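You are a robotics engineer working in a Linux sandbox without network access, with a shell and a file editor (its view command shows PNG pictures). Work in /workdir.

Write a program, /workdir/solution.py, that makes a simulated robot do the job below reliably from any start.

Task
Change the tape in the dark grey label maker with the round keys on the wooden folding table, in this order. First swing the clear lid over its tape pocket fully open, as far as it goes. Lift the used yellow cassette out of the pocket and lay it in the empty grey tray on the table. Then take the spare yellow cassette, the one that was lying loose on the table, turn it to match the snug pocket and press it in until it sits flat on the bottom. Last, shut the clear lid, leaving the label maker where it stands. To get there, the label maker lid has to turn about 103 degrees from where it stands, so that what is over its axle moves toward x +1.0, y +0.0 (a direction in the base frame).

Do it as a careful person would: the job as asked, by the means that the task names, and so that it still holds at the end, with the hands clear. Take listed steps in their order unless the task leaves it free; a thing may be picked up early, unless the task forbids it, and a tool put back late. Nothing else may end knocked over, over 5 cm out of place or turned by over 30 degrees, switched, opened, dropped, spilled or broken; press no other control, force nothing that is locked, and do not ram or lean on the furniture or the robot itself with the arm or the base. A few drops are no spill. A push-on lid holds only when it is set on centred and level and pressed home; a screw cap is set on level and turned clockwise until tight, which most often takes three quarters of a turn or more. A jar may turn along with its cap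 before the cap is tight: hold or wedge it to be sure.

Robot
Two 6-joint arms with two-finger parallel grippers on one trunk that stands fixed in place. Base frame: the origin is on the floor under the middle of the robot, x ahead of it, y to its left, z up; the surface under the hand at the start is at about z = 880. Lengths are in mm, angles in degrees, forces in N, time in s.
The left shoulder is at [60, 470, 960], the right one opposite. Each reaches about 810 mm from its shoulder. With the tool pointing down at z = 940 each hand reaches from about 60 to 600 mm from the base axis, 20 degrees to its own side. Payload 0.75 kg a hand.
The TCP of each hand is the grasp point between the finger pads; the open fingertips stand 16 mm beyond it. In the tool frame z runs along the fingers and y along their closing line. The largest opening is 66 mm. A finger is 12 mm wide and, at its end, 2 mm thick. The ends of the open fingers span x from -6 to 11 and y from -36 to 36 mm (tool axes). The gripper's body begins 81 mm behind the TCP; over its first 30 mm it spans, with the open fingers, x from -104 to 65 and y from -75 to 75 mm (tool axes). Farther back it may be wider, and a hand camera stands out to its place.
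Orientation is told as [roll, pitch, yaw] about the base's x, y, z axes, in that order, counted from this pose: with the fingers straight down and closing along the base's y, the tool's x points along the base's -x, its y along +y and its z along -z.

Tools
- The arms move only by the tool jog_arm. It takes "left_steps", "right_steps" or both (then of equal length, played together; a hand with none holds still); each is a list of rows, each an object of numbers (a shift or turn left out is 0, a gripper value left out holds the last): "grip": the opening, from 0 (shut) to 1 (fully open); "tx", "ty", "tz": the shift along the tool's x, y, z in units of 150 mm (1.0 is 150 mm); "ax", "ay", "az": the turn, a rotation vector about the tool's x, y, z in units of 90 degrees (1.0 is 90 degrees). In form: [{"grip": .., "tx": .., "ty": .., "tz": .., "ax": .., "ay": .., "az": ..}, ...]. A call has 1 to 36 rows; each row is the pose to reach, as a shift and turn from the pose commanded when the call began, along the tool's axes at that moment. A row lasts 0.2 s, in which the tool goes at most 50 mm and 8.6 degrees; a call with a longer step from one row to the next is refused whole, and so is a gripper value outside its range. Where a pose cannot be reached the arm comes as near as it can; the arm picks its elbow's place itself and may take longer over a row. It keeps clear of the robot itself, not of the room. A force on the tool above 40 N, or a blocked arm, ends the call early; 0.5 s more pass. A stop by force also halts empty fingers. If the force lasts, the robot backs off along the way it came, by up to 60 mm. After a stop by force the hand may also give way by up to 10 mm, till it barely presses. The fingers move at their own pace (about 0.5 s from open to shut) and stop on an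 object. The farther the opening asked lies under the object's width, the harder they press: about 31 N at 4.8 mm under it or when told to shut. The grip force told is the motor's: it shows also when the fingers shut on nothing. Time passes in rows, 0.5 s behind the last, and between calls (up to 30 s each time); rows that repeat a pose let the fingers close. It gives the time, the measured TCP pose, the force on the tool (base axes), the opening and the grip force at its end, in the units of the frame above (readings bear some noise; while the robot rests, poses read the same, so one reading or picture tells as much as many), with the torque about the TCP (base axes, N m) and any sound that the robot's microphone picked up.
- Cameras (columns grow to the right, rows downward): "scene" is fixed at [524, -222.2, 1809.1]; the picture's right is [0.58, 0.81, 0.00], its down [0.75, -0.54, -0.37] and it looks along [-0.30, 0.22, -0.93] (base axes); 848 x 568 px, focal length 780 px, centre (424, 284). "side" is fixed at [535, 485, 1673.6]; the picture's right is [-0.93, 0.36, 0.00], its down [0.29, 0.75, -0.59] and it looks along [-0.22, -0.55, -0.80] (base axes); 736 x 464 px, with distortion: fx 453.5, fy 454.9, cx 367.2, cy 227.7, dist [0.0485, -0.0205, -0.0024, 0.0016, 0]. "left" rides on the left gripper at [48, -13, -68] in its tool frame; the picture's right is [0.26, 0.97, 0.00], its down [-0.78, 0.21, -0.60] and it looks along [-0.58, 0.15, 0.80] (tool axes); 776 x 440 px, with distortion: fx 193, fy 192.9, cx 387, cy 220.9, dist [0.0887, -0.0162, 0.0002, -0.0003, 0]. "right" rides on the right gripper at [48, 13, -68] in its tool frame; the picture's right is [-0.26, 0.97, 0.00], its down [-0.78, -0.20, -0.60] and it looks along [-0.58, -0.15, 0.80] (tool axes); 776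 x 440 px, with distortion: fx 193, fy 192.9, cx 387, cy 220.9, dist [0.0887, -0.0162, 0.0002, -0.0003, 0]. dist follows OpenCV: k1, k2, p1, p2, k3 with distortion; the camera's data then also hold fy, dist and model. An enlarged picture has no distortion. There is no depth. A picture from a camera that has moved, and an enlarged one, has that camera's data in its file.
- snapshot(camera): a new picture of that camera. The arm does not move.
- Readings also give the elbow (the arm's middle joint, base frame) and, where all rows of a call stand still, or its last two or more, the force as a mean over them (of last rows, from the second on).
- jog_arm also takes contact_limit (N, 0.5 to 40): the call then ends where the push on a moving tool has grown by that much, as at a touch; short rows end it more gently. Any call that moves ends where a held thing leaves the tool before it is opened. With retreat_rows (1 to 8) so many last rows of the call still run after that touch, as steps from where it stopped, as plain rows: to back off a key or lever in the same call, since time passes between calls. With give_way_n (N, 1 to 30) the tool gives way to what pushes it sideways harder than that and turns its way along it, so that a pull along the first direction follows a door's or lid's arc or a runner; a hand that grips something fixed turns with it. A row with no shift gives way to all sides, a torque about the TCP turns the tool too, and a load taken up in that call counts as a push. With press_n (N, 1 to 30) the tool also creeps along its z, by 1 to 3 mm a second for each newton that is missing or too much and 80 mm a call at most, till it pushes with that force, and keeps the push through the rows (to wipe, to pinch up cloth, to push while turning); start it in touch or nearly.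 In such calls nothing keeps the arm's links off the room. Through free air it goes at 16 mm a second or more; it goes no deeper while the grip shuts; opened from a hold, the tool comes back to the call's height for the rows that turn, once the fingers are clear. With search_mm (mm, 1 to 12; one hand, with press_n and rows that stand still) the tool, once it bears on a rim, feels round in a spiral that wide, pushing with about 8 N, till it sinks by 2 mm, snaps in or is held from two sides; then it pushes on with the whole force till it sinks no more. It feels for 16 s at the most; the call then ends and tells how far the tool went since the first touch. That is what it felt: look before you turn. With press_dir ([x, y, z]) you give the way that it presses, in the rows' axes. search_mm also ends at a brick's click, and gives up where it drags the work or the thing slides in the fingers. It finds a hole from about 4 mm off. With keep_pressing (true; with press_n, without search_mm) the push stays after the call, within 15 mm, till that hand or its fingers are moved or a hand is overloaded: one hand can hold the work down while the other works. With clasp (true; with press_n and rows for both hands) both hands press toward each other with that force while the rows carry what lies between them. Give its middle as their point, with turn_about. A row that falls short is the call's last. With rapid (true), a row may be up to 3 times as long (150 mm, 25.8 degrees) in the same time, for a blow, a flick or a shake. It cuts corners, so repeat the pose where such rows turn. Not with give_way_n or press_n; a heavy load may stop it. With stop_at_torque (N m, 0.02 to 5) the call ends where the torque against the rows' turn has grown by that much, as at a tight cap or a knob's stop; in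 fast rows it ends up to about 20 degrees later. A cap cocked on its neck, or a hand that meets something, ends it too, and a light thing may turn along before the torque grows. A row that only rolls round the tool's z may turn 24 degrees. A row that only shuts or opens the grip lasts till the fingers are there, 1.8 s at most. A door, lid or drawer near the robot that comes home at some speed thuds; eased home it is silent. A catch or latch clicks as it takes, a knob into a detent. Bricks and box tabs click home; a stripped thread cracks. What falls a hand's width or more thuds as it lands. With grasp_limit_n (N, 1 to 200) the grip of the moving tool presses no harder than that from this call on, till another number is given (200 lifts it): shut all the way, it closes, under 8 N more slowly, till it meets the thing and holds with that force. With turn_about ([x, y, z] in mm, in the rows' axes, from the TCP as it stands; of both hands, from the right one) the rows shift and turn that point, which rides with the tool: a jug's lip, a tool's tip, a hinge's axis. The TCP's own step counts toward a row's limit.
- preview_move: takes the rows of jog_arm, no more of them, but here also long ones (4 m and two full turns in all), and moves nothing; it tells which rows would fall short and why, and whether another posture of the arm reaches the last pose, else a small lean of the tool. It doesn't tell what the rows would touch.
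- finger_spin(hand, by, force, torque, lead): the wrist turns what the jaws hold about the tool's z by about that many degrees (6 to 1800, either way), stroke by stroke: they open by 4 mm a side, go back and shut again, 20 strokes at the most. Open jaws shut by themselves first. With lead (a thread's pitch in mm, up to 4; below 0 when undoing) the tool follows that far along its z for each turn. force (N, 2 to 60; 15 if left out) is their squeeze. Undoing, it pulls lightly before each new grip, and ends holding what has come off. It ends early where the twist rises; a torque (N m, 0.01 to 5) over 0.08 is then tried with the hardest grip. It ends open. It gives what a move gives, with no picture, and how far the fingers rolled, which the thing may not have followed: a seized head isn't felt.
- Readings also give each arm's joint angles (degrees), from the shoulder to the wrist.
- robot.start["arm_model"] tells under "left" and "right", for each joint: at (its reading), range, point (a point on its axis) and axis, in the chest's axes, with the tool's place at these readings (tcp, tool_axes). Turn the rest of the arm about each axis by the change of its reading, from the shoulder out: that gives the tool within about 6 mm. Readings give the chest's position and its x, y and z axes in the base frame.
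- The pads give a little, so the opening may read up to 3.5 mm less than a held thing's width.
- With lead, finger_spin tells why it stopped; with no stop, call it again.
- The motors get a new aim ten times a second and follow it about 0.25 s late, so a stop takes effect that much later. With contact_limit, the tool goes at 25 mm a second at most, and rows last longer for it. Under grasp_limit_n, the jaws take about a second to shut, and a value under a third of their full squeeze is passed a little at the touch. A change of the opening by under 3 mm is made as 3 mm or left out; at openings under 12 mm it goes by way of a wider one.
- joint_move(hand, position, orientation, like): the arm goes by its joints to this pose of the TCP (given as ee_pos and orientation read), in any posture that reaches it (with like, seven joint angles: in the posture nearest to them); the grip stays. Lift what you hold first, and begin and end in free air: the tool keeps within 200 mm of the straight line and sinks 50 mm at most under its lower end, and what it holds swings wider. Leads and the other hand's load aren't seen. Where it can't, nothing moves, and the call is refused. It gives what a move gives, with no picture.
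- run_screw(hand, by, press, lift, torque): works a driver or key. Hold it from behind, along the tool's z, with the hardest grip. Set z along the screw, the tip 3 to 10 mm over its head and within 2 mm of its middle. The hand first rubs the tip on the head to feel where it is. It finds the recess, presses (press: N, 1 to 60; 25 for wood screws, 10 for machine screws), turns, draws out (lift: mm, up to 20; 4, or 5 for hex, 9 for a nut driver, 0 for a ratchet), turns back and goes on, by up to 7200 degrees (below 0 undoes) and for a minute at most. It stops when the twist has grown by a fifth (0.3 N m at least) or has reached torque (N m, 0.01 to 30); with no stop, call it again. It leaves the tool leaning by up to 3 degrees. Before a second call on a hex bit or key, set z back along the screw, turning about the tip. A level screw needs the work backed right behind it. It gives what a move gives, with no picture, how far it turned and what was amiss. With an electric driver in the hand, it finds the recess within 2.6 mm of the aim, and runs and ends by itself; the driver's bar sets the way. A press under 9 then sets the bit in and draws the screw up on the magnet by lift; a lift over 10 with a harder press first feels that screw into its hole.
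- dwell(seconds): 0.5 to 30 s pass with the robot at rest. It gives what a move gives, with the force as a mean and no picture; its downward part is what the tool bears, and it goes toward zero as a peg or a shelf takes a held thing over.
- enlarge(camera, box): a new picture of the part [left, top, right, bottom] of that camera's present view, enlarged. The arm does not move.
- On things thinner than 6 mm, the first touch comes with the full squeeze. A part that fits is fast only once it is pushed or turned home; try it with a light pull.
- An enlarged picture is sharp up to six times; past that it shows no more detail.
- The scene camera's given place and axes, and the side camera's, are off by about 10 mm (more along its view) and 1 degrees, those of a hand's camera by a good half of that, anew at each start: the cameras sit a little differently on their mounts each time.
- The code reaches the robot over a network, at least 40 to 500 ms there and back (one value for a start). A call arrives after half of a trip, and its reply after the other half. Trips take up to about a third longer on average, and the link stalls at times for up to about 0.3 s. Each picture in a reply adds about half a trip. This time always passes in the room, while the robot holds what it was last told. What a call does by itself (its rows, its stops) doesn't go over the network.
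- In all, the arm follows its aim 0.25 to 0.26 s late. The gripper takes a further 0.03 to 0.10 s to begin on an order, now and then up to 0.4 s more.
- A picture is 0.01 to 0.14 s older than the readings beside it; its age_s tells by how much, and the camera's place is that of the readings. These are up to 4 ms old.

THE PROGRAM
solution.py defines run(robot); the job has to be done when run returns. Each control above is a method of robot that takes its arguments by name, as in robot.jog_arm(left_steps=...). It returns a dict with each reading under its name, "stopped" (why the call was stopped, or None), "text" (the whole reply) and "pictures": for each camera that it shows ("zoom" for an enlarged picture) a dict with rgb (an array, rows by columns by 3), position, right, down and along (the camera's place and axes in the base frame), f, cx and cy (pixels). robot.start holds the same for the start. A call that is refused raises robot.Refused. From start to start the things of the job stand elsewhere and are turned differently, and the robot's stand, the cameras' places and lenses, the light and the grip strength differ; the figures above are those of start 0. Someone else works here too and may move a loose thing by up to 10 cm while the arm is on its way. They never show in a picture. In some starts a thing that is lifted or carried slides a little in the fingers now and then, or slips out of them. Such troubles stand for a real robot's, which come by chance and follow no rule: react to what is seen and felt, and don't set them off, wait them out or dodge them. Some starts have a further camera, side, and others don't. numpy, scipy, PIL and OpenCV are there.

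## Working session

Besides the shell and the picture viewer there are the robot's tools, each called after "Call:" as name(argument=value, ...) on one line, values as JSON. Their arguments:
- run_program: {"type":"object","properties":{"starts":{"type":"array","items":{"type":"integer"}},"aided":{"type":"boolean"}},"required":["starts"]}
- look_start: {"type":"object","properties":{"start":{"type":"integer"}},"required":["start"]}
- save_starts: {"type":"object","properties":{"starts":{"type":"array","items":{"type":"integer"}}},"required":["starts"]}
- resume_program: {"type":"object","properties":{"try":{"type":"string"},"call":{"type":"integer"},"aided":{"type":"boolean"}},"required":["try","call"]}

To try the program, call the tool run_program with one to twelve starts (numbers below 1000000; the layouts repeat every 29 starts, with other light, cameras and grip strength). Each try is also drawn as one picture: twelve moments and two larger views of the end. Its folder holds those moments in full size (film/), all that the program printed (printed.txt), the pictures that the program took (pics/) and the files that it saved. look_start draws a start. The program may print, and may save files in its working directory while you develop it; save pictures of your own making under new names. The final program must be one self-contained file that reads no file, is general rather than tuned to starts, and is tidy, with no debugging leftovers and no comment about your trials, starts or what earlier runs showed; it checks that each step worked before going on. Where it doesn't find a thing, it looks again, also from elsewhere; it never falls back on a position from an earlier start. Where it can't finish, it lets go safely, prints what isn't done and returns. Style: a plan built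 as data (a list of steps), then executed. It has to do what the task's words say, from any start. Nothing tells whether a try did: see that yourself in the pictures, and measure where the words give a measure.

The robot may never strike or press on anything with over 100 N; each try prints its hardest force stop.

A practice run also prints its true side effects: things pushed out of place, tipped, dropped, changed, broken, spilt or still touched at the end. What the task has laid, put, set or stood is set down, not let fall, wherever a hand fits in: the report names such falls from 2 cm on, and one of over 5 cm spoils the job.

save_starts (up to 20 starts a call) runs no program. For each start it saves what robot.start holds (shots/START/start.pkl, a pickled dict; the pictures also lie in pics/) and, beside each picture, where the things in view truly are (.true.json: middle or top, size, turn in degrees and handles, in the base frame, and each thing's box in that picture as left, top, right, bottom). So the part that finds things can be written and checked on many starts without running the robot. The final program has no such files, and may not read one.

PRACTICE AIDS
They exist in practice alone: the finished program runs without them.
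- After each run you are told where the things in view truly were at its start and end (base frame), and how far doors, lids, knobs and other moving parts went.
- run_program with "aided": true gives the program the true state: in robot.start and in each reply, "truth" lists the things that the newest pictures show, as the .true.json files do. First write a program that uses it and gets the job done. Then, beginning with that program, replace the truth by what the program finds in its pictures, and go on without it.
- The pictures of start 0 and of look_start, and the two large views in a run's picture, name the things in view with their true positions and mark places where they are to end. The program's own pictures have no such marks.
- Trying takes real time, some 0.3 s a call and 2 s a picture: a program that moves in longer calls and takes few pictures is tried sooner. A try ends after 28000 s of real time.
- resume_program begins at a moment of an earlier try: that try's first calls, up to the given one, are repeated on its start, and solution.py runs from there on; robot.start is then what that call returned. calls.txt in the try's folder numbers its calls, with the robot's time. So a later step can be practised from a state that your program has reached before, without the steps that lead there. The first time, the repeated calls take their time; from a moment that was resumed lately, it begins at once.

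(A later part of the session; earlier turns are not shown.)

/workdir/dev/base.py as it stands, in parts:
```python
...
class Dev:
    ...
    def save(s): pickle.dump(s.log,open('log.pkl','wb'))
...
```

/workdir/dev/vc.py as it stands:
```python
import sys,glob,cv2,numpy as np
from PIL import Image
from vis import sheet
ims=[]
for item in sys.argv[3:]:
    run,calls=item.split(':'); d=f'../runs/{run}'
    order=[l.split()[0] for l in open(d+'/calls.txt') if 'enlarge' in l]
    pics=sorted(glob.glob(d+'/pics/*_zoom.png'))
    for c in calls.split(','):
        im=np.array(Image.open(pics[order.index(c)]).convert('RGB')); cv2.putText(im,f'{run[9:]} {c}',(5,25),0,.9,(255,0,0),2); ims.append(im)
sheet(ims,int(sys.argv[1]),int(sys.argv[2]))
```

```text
truly, at the end (base frame, mm): label maker lid middle [457.0, 48.0, 925.0], turned to -0.0 degrees (shut 0.0, open 105.0); label tape cassette middle [301.0, -235.0, 893.0], turned -86.0 degrees; odds and ends tray middle [296.0, -236.0, 895.0], turned 5.0 degrees; spare tape cassette middle [461.0, 46.0, 905.0], turned -91.0 degrees; label maker tape bay top [459.0, 48.0, 896.0], turned -90.0 degrees; label maker power key middle [322.0, 84.0, 923.0], slid to -0.0 (shut 0.0, open 4.0); label maker socks key middle [357.0, 89.0, 923.0], slid to -0.0 (shut 0.0, open 4.0); yellow dishcloth middle [343.0, -452.0, 881.0], its own corners [[249.0, -358.0, 881.0], [236.0, -526.0, 881.0], [432.0, -542.0, 883.0], [446.0, -375.0, 881.0]], 100% lying open; label maker towels key middle [356.0, 49.0, 923.0], slid to -0.0 (shut 0.0, open 4.0); label maker print key middle [321.0, 14.0, 923.0], slid to -0.0 (shut 0.0, open 4.0); label maker sheets key middle [356.0, 9.0, 923.0], slid to -0.0 (shut 0.0, open 4.0); label maker middle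 [399.0, 8.0, 900.0], turned -90.0 degrees; stain brush middle [520.0, 240.0, 897.0], turned -80.0 degrees; sponge middle [520.0, 370.0, 896.0]; kitchen scale tare button middle [514.0, -385.0, 899.0], slid to -0.0 (shut 0.0, open 2.0); stain kit drawer middle [447.0, 260.0, 750.0], slid to 0.0 (shut 0.0, open 336.0)
truly, parts that move: label maker lid turns from 0 (shut) to 105 (open) degrees: -0 at the start, -0 to 105 on the way, -0 at the end; label maker power key slides from 0 (shut) to 4 (open) mm: -0 at the start, -0 to -0 on the way, -0 at the end; label maker socks key slides from 0 (shut) to 4 (open) mm: -0 at the start, -0 to -0 on the way, -0 at the end; label maker print key slides from 0 (shut) to 4 (open) mm: -0 at the start, -0 to -0 on the way, -0 at the end; label maker sheets key slides from 0 (shut) to 4 (open) mm: -0 at the start, -0 to -0 on the way, -0 at the end; label maker towels key slides from 0 (shut) to 4 (open) mm: -0 at the start, -0 to -0 on the way, -0 at the end; kitchen scale tare button slides from 0 (shut) to 2 (open) mm: -0 at the start, -0 to -0 on the way, -0 at the end; stain kit drawer slides from 0 (shut) to 336 (open) mm: 0 at the start, 0 to 0 on the way, 0 at the end
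The tape is changed and the lid is shut.

start 95687: the program ran to its end; ended at 224 s after 153 calls; force stops 0; side effects: none; picture: runs/034_start95687/film.png
truly, at the start (base frame, mm): label maker lid middle [508.0, 0.0, 925.0], turned to -0.0 degrees (shut 0.0, open 105.0); label tape cassette middle [510.0, 0.0, 905.0], turned -90.0 degrees; odds and ends tray middle [414.0, -286.0, 895.0], turned -88.0 degrees; spare tape cassette middle [357.0, 153.0, 889.0], turned 148.0 degrees; label maker tape bay top [510.0, 0.0, 896.0], turned -90.0 degrees; label maker power key middle [372.0, 35.0, 923.0], slid to -0.0 (shut 0.0, open 4.0); label maker socks key middle [407.0, 40.0, 923.0], slid to -0.0 (shut 0.0, open 4.0); label maker print key middle [372.0, -35.0, 923.0], slid to -0.0 (shut 0.0, open 4.0); label maker towels key middle [407.0, 0.0, 923.0], slid to -0.0 (shut 0.0, open 4.0); label maker sheets key middle [407.0, -40.0, 923.0], slid to -0.0 (shut 0.0, open 4.0); label maker middle [450.0, -40.0, 900.0], turned -90.0 degrees; stain brush middle [570.0, 190.0, 897.0], turned -80.0 degrees; yellow dishcloth middle [393.0, -502.0, 881.0], its own corners [[299.0, -408.0, 881.0], [286.0, -576.0, 881.0], [482.0, -592.0, 883.0], [496.0, -425.0, 881.0]], 100% lying open; kitchen scale tare button middle [564.0, -435.0, 899.0], slid to -0.0 (shut 0.0, open 2.0); sponge middle [570.0, 320.0, 896.0]; label maker cord middle [660.0, 12.0, 890.0]
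truly, at the end (base frame, mm): label maker lid middle [509.0, 0.0, 925.0], turned to -0.0 degrees (shut 0.0, open 105.0); label tape cassette middle [413.0, -284.0, 893.0], turned -118.0 degrees; odds and ends tray middle [414.0, -286.0, 895.0], turned -88.0 degrees; spare tape cassette middle [510.0, -2.0, 905.0], turned 90.0 degrees; label maker tape bay top [511.0, 0.0, 896.0], turned -90.0 degrees; label maker power key middle [373.0, 35.0, 923.0], slid to -0.0 (shut 0.0, open 4.0); label maker print key middle [373.0, -35.0, 923.0], slid to -0.0 (shut 0.0, open 4.0); label maker socks key middle [408.0, 40.0, 923.0], slid to -0.0 (shut 0.0, open 4.0); label maker sheets key middle [408.0, -40.0, 923.0], slid to -0.0 (shut 0.0, open 4.0); yellow dishcloth middle [393.0, -502.0, 881.0], its own corners [[299.0, -408.0, 881.0], [286.0, -576.0, 881.0], [482.0, -592.0, 883.0], [496.0, -425.0, 881.0]], 100% lying open; label maker towels key middle [408.0, 0.0, 923.0], slid to -0.0 (shut 0.0, open 4.0); label maker middle [451.0, -40.0, 900.0], turned -90.0 degrees
truly, parts that move: label maker lid turns from 0 (shut) to 105 (open) degrees: -0 at the start, -0 to 105 on the way, -0 at the end; label maker power key slides from 0 (shut) to 4 (open) mm: -0 at the start, -0 to -0 on the way, -0 at the end; label maker socks key slides from 0 (shut) to 4 (open) mm: -0 at the start, -0 to -0 on the way, -0 at the end; label maker print key slides from 0 (shut) to 4 (open) mm: -0 at the start, -0 to -0 on the way, -0 at the end; label maker towels key slides from 0 (shut) to 4 (open) mm: -0 at the start, -0 to -0 on the way, -0 at the end; label maker sheets key slides from 0 (shut) to 4 (open) mm: -0 at the start, -0 to -0 on the way, -0 at the end; kitchen scale tare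 button slides from 0 (shut) to 2 (open) mm: -0 at the start, -0 to -0 on the way, -0 at the end; clothes peg leg turns from 0 (shut) to 22 (open) degrees: -0 at the start, -0 to -0 on the way, -0 at the end
The tape is changed and the lid is shut.

start 902490: the program ran to its end; ended at 251 s after 184 calls; force stops 0; side effects: none; picture: runs/034_start902490/film.png
truly, at the start (base frame, mm): label maker lid middle [508.0, 50.0, 925.0], turned to -0.0 degrees (shut 0.0, open 105.0); label tape cassette middle [510.0, 50.0, 905.0], turned -90.0 degrees; odds and ends tray middle [380.0, -226.0, 895.0], turned -13.0 degrees; spare tape cassette middle [436.0, 317.0, 889.0], turned 70.0 degrees; label maker tape bay top [510.0, 50.0, 896.0], turned -90.0 degrees; label maker print key middle [372.0, 15.0, 923.0], slid to -0.0 (shut 0.0, open 4.0); label maker power key middle [372.0, 85.0, 923.0], slid to -0.0 (shut 0.0, open 4.0); label maker socks key middle [407.0, 90.0, 923.0], slid to -0.0 (shut 0.0, open 4.0); label maker sheets key middle [407.0, 10.0, 923.0], slid to -0.0 (shut 0.0, open 4.0); label maker towels key middle [407.0, 50.0, 923.0], slid to -0.0 (shut 0.0, open 4.0); label maker middle [450.0, 10.0, 900.0], turned -90.0 degrees; stain brush middle [570.0, 240.0, 897.0], turned -80.0 degrees; sponge middle [570.0, 370.0, 896.0]; label maker cord middle [660.0, 62.0, 890.0]; label maker plug middle [690.0, 175.0, 894.0], turned 0.0 degrees; brass door key middle [685.0, 245.0, 881.0], turned -70.0 degrees
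truly, at the end (base frame, mm): label maker lid middle [506.0, 48.0, 925.0], turned to -0.0 degrees (shut 0.0, open 105.0); label tape cassette middle [379.0, -226.0, 893.0], turned -103.0 degrees; odds and ends tray middle [380.0, -226.0, 895.0], turned -13.0 degrees; spare tape cassette middle [511.0, 47.0, 905.0], turned 89.0 degrees; label maker tape bay top [509.0, 48.0, 896.0], turned -91.0 degrees; label maker power key middle [371.0, 84.0, 923.0], slid to -0.0 (shut 0.0, open 4.0); label maker socks key middle [406.0, 89.0, 923.0], slid to -0.0 (shut 0.0, open 4.0); label maker towels key middle [406.0, 49.0, 923.0], slid to -0.0 (shut 0.0, open 4.0); yellow dishcloth middle [393.0, -452.0, 881.0], its own corners [[299.0, -358.0, 881.0], [286.0, -526.0, 881.0], [482.0, -542.0, 883.0], [496.0, -375.0, 881.0]], 100% lying open; label maker print key middle [370.0, 14.0, 923.0], slid to -0.0 (shut 0.0, open 4.0); label maker sheets key middle [405.0, 9.0, 923.0], slid to -0.0 (shut 0.0, open 4.0); label maker middle [448.0, 9.0, 900.0], turned -91.0 degrees; stain brush middle [570.0, 240.0, 897.0], turned -80.0 degrees
truly, parts that move: label maker lid turns from 0 (shut) to 105 (open) degrees: -0 at the start, -0 to 105 on the way, -0 at the end; label maker print key slides from 0 (shut) to 4 (open) mm: -0 at the start, -0 to -0 on the way, -0 at the end; label maker power key slides from 0 (shut) to 4 (open) mm: -0 at the start, -0 to -0 on the way, -0 at the end; label maker socks key slides from 0 (shut) to 4 (open) mm: -0 at the start, -0 to -0 on the way, -0 at the end; label maker sheets key slides from 0 (shut) to 4 (open) mm: -0 at the start, -0 to -0 on the way, -0 at the end; label maker towels key slides from 0 (shut) to 4 (open) mm: -0 at the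 start, -0 to -0 on the way, -0 at the end; kitchen scale tare button slides from 0 (shut) to 2 (open) mm: -0 at the start, -0 to -0 on the way, -0 at the end
The tape is changed and the lid is shut.
```

```bash
cd /workdir && cmp solution.py dev/final_v6.py && echo same && wc -l solution.py && python -m py_compile solution.py && echo compiles; grep -nE "open\(|truth|pickle|\.save\(|imwrite" solution.py | head; ls -d */ ; ls -d */034* 2>/dev/null | head -20
```

```text
same
1341 solution.py
compiles
1114:    def lid_is_open(self):
__pycache__/
dev/
pics/
runs/
shots/
start0/
runs/034_start283067
runs/034_start290021
runs/034_start435014
runs/034_start488877
runs/034_start609015
runs/034_start663113
runs/034_start73972
runs/034_start783779
runs/034_start844967
runs/034_start902490
runs/034_start942845
runs/034_start95687
```

```bash
cd /workdir && ls runs/034_start73972 runs/034_start73972/film; for s in 73972 844967; do echo "== $s"; cat runs/034_start$s/printed.txt | cut -c1-220 | head -60; done; cat vc.py
```

```text
runs/034_start73972:
calls.txt
film
film.png
pics
printed.txt
solution.py

runs/034_start73972/film:
00_0s.png
01_17s.png
02_39s.png
03_63s.png
04_90s.png
05_109s.png
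06_140s.png
07_166s.png
08_207s.png
09_247s.png
10_310s.png
11_356s.png
== 73972
swing the lid fully open: the right hand does not see the maker where it was
swing the lid fully open: not done yet
The tape is changed and the lid is shut.
== 844967
put the spare cassette in the pocket: the left hand does not see the spare where it was
put the spare cassette in the pocket: not done yet
put the spare cassette in the pocket: the fingers did not get down beside the spare cassette
put the spare cassette in the pocket: not done yet
The tape is changed and the lid is shut.cat: vc.py: No such file or directory
```

```bash
cd /workdir && python - <<'E'
from PIL import Image, ImageDraw
import glob
ds=sorted(glob.glob('runs/034_start*'))
im=Image.open(ds[0]+'/film.png'); print(im.size)
fr=[sorted(glob.glob(d+'/film/*.png')) for d in ds]
print([len(f) for f in fr], Image.open(fr[0][-1]).size)
E
ls runs/034_start73972/pics | head -40; ls runs/034_start844967/pics | tr '\n' ' '
```

```text
(1280, 1000)
[12, 12, 12, 12, 12, 12, 12, 12, 12, 12, 12, 12] (640, 400)
000_left.json
000_left.png
000_right.json
000_right.png
000_scene.json
000_scene.png
000_side.json
000_side.png
006_zoom.json
006_zoom.png
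008_zoom.json
008_zoom.png
012_zoom.json
012_zoom.png
015_zoom.json
015_zoom.png
016_zoom.json
016_zoom.png
017_zoom.json
017_zoom.png
018_zoom.json
018_zoom.png
019_zoom.json
019_zoom.png
020_zoom.json
020_zoom.png
022_zoom.json
022_zoom.png
023_zoom.json
023_zoom.png
027_zoom.json
027_zoom.png
030_zoom.json
030_zoom.png
031_zoom.json
031_zoom.png
032_zoom.json
032_zoom.png
033_zoom.json
033_zoom.png
000_left.json 000_left.png 000_right.json 000_right.png 000_scene.json 000_scene.png 000_side.json 000_side.png 006_zoom.json 006_zoom.png 008_zoom.json 008_zoom.png 012_zoom.json 012_zoom.png 014_zoom.json 014_zoom.png 015_zoom.json 015_zoom.png 016_zoom.json 016_zoom.png 017_zoom.json 017_zoom.png 018_zoom.json 018_zoom.png 019_zoom.json 019_zoom.png 020_zoom.json 020_zoom.png 022_zoom.json 022_zoom.png 026_zoom.json 026_zoom.png 028_zoom.json 028_zoom.png 037_zoom.json 037_zoom.png 040_zoom.json 040_zoom.png 072_zoom.json 072_zoom.png 073_zoom.json 073_zoom.png 074_zoom.json 074_zoom.png 075_zoom.json 075_zoom.png 076_zoom.json 076_zoom.png 077_zoom.json 077_zoom.png 078_zoom.json 078_zoom.png 082_zoom.json 082_zoom.png 083_zoom.json 083_zoom.png 086_zoom.json 086_zoom.png 087_zoom.json 087_zoom.png 098_zoom.json 098_zoom.png 100_zoom.json 100_zoom.png 101_zoom.json 101_zoom.png 104_zoom.json 104_zoom.png 111_zoom.json 111_zoom.png 112_zoom.json 112_zoom.png 116_zoom.json 116_zoom.png 117_zoom.json 117_zoom.png 119_zoom.json 119_zoom.png 120_zoom.json 120_zoom.png 130_zoom.json 130_zoom.png 133_zoom.json 133_zoom.png 134_zoom.json 134_zoom.png 137_zoom.json 137_zoom.png 144_zoom.json 144_zoom.png 145_zoom.json 145_zoom.png 146_zoom.json 146_zoom.png 147_zoom.json 147_zoom.png 150_zoom.json 150_zoom.png 152_zoom.json 152_zoom.png 155_zoom.json 155_zoom.png 156_zoom.json 156_zoom.png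 157_zoom.json 157_zoom.png 158_zoom.json 158_zoom.png 160_zoom.json 160_zoom.png 161_zoom.json 161_zoom.png 163_zoom.json 163_zoom.png 165_zoom.json 165_zoom.png 177_zoom.json 177_zoom.png 178_zoom.json 178_zoom.png 179_zoom.json 179_zoom.png 180_zoom.json 180_zoom.png 181_zoom.json 181_zoom.png 184_zoom.json 184_zoom.png 187_zoom.json 187_zoom.png 192_zoom.json 192_zoom.png 194_zoom.json 194_zoom.png 195_zoom.json 195_zoom.png 198_zoom.json 198_zoom.png 205_zoom.json 205_zoom.png 206_zoom.json 206_zoom.png 209_zoom.json 209_zoom.png 210_zoom.json 210_zoom.png 212_zoom.json 212_zoom.png 213_zoom.json 213_zoom.png 219_zoom.json 219_zoom.png 221_zoom.json 221_zoom.png 222_zoom.json 222_zoom.png 224_zoom.json 224_zoom.png 231_zoom.json 231_zoom.png 232_zoom.json 232_zoom.png 235_zoom.json 235_zoom.png 238_zoom.json 238_zoom.png 239_zoom.json 239_zoom.png 244_zoom.json 244_zoom.png 245_zoom.json 245_zoom.png 248_zoom.json 248_zoom.png 251_zoom.json 251_zoom.png 254_zoom.json 254_zoom.png 260_zoom.json 260_zoom.png 261_zoom.json 261_zoom.png 262_zoom.json 262_zoom.png 263_zoom.json 263_zoom.png 264_zoom.json 264_zoom.png 265_zoom.json 265_zoom.png 266_zoom.json 266_zoom.png 267_zoom.json 267_zoom.png 
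```

View /workdir/runs/034_start844967/film.png

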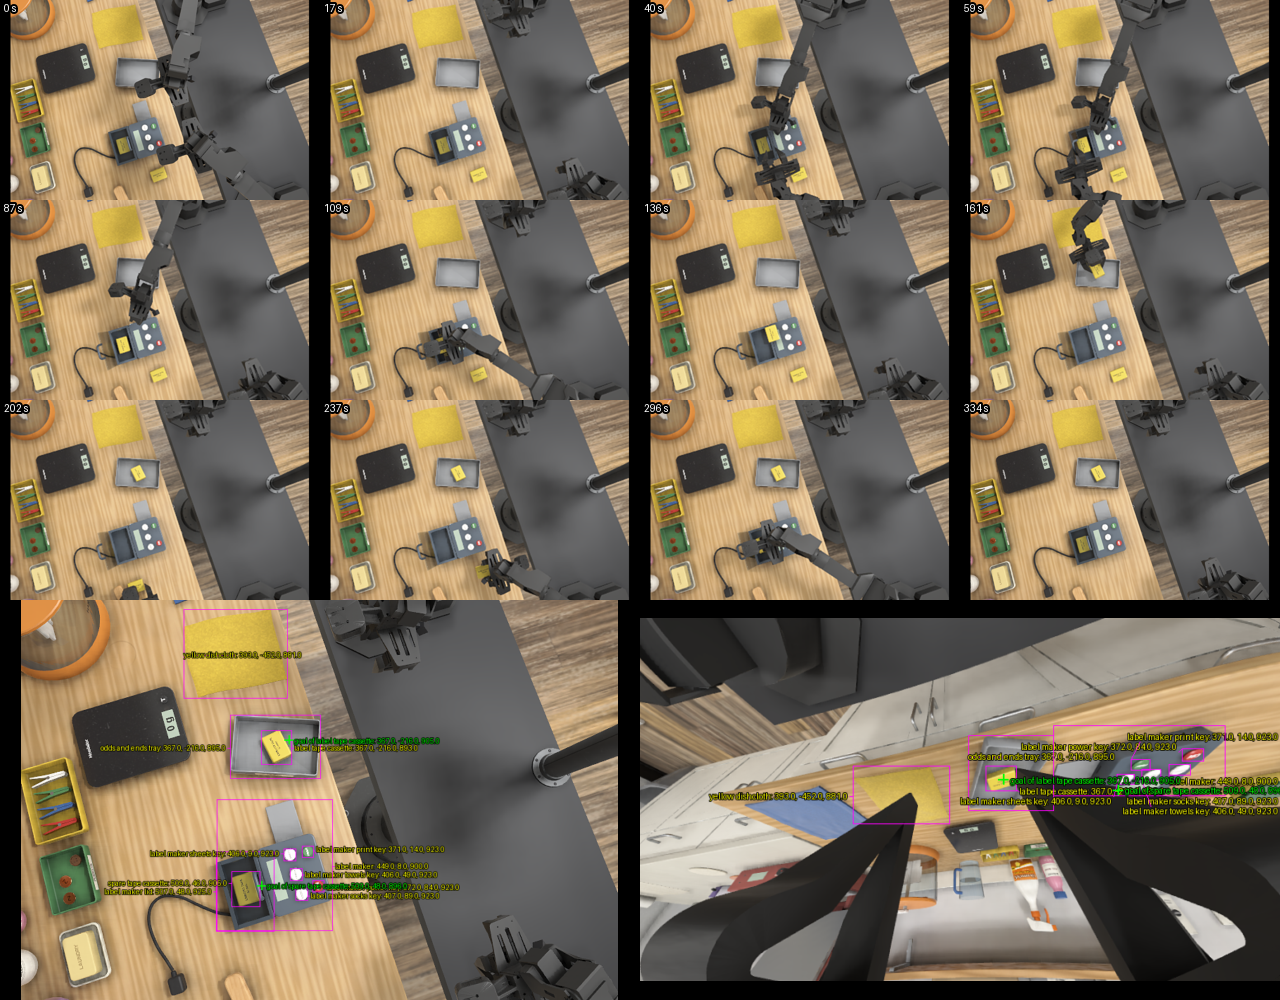

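```bash
cd /workdir && python - <<'E'
from PIL import Image, ImageDraw
import glob
ds=sorted(glob.glob('runs/034_start*'))
W,H=480,300
S=Image.new('RGB',(W*4,H*3))
for i,d in enumerate(ds):
    f=sorted(glob.glob(d+'/film/*.png'))[-1]
    im=Image.open(f).convert('RGB').resize((W,H),Image.LANCZOS)
    ImageDraw.Draw(im).text((4,14),d.split('start')[1],fill=(255,0,0))
    S.paste(im,((i%4)*W,(i//4)*H))
S.save('/tmp/ends.png')
fs=sorted(glob.glob('runs/034_start844967/film/*.png'))[6:10]
S=Image.new('RGB',(1280,800))
for i,f in enumerate(fs): S.paste(Image.open(f).convert('RGB'),((i%2)*640,(i//2)*400))
S.save('/tmp/mid.png')
E
sed -n 125,215p runs/034_start844967/calls.txt | cut -c1-150
```

```text
125 183.9 s jog_arm
126 184.1 s enlarge
127 186.7 s jog_arm
128 189.4 s joint_move
129 189.6 s enlarge
130 190.0 s enlarge
131 190.3 s enlarge
132 190.8 s enlarge
133 191.1 s enlarge
134 191.5 s enlarge
135 194.6 s joint_move
136 194.8 s enlarge
137 197.7 s jog_arm
138 197.9 s enlarge
139 199.4 s jog_arm
140 200.6 s jog_arm
141 201.7 s jog_arm
142 202.8 s jog_arm
143 204.4 s jog_arm
144 205.5 s jog_arm
145 206.8 s jog_arm
146 209.5 s jog_arm
147 212.3 s joint_move
148 212.5 s enlarge
149 212.9 s enlarge
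150 213.2 s enlarge
151 213.6 s enlarge
152 214.1 s enlarge
153 218.6 s jog_arm
154 222.1 s joint_move
155 222.3 s enlarge
156 225.2 s jog_arm
157 225.4 s enlarge
158 226.8 s jog_arm
159 228.5 s jog_arm
160 230.4 s jog_arm
161 232.3 s jog_arm
162 232.5 s enlarge
163 236.2 s jog_arm
164 236.4 s enlarge
165 237.4 s enlarge
166 239.1 s jog_arm
167 239.3 s enlarge
168 241.7 s jog_arm
169 244.1 s jog_arm
170 245.9 s jog_arm
171 248.4 s jog_arm
172 251.8 s joint_move
173 252.0 s enlarge
174 252.3 s enlarge
175 254.2 s jog_arm
176 257.0 s joint_move
177 257.2 s enlarge
178 258.2 s enlarge
179 261.1 s jog_arm
180 261.3 s enlarge
181 262.4 s enlarge
182 264.1 s jog_arm
183 265.7 s jog_arm
184 267.2 s jog_arm
185 268.9 s jog_arm
186 269.1 s enlarge
187 275.2 s jog_arm
188 275.3 s enlarge
189 275.8 s enlarge
190 277.2 s jog_arm
191 277.4 s enlarge
192 279.9 s jog_arm
193 281.6 s jog_arm
194 283.5 s jog_arm
195 285.6 s jog_arm
196 287.6 s joint_move
197 287.8 s enlarge
198 288.1 s enlarge
199 291.4 s jog_arm
200 293.4 s joint_move
201 293.6 s enlarge
202 296.5 s jog_arm
203 296.7 s enlarge
204 297.1 s enlarge
205 298.8 s jog_arm
206 301.9 s jog_arm
207 303.3 s jog_arm
208 305.0 s jog_arm
209 305.2 s enlarge
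210 305.6 s enlarge
211 307.5 s jog_arm
212 309.6 s joint_move
213 309.8 s enlarge
214 312.2 s joint_move
215 312.4 s enlarge
```

View /tmp/ends.png

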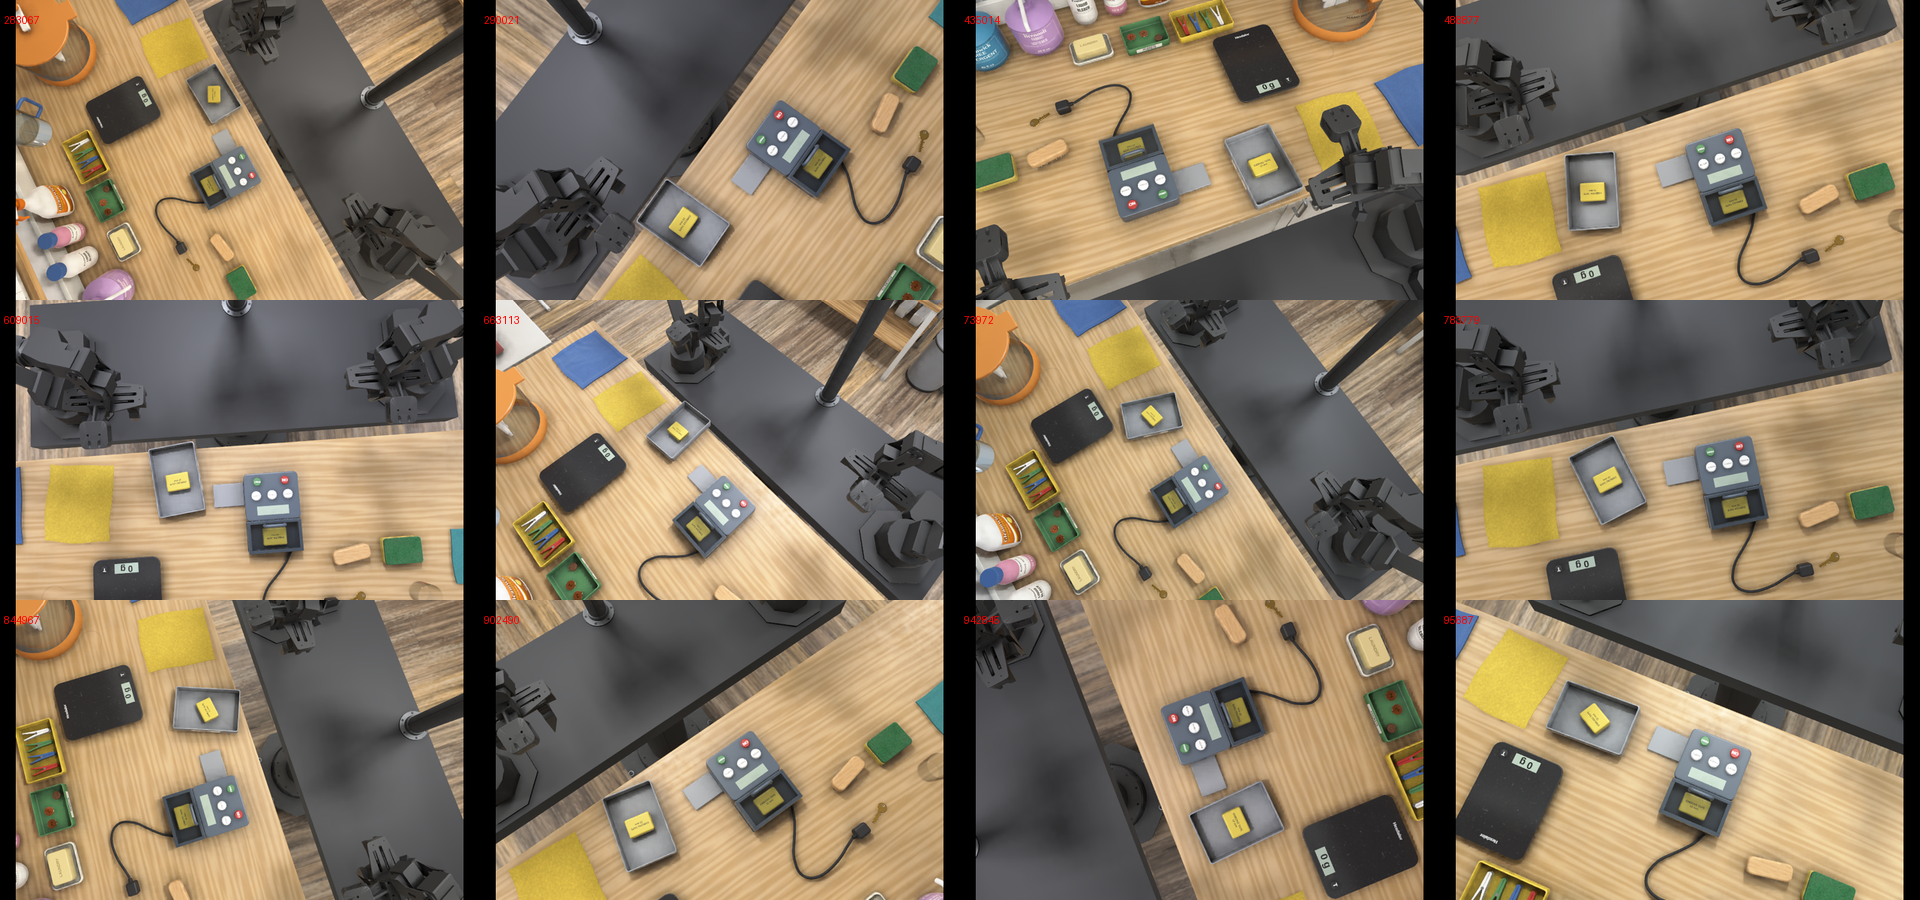

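View /tmp/mid.png

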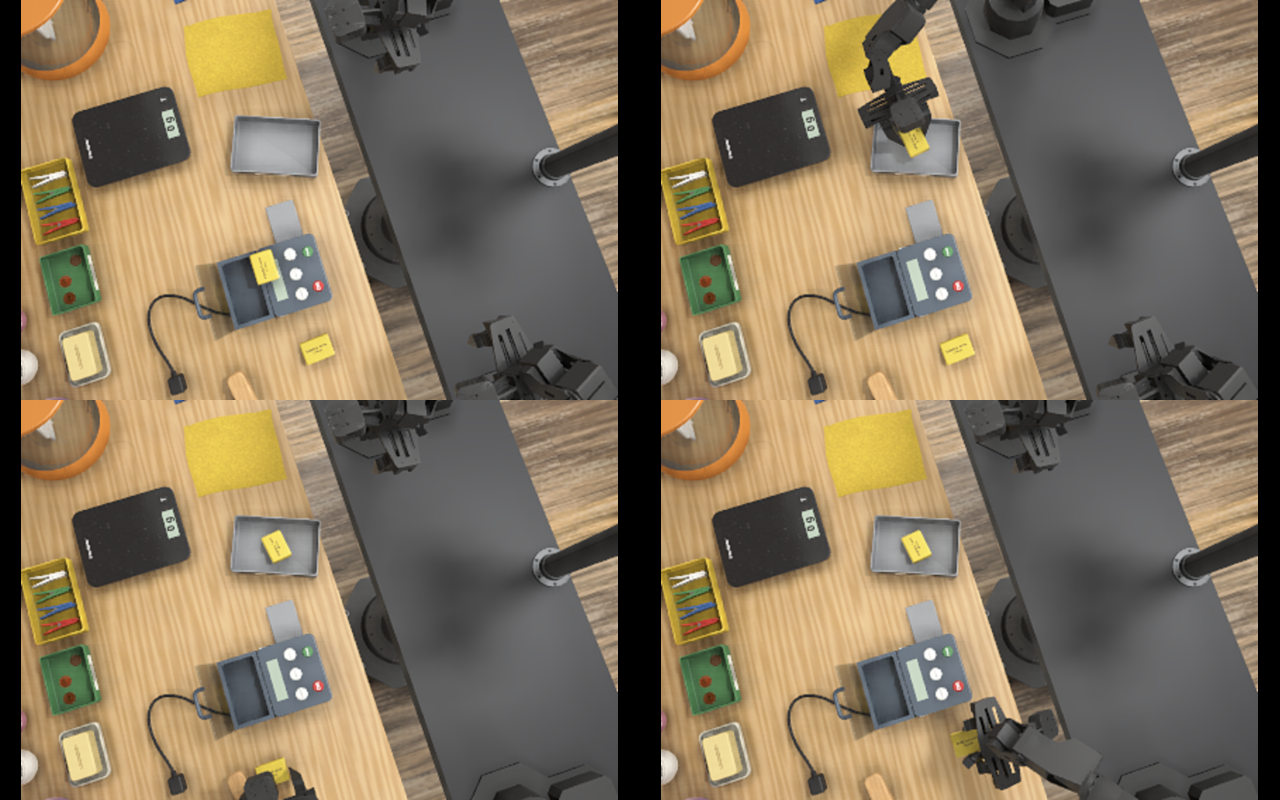

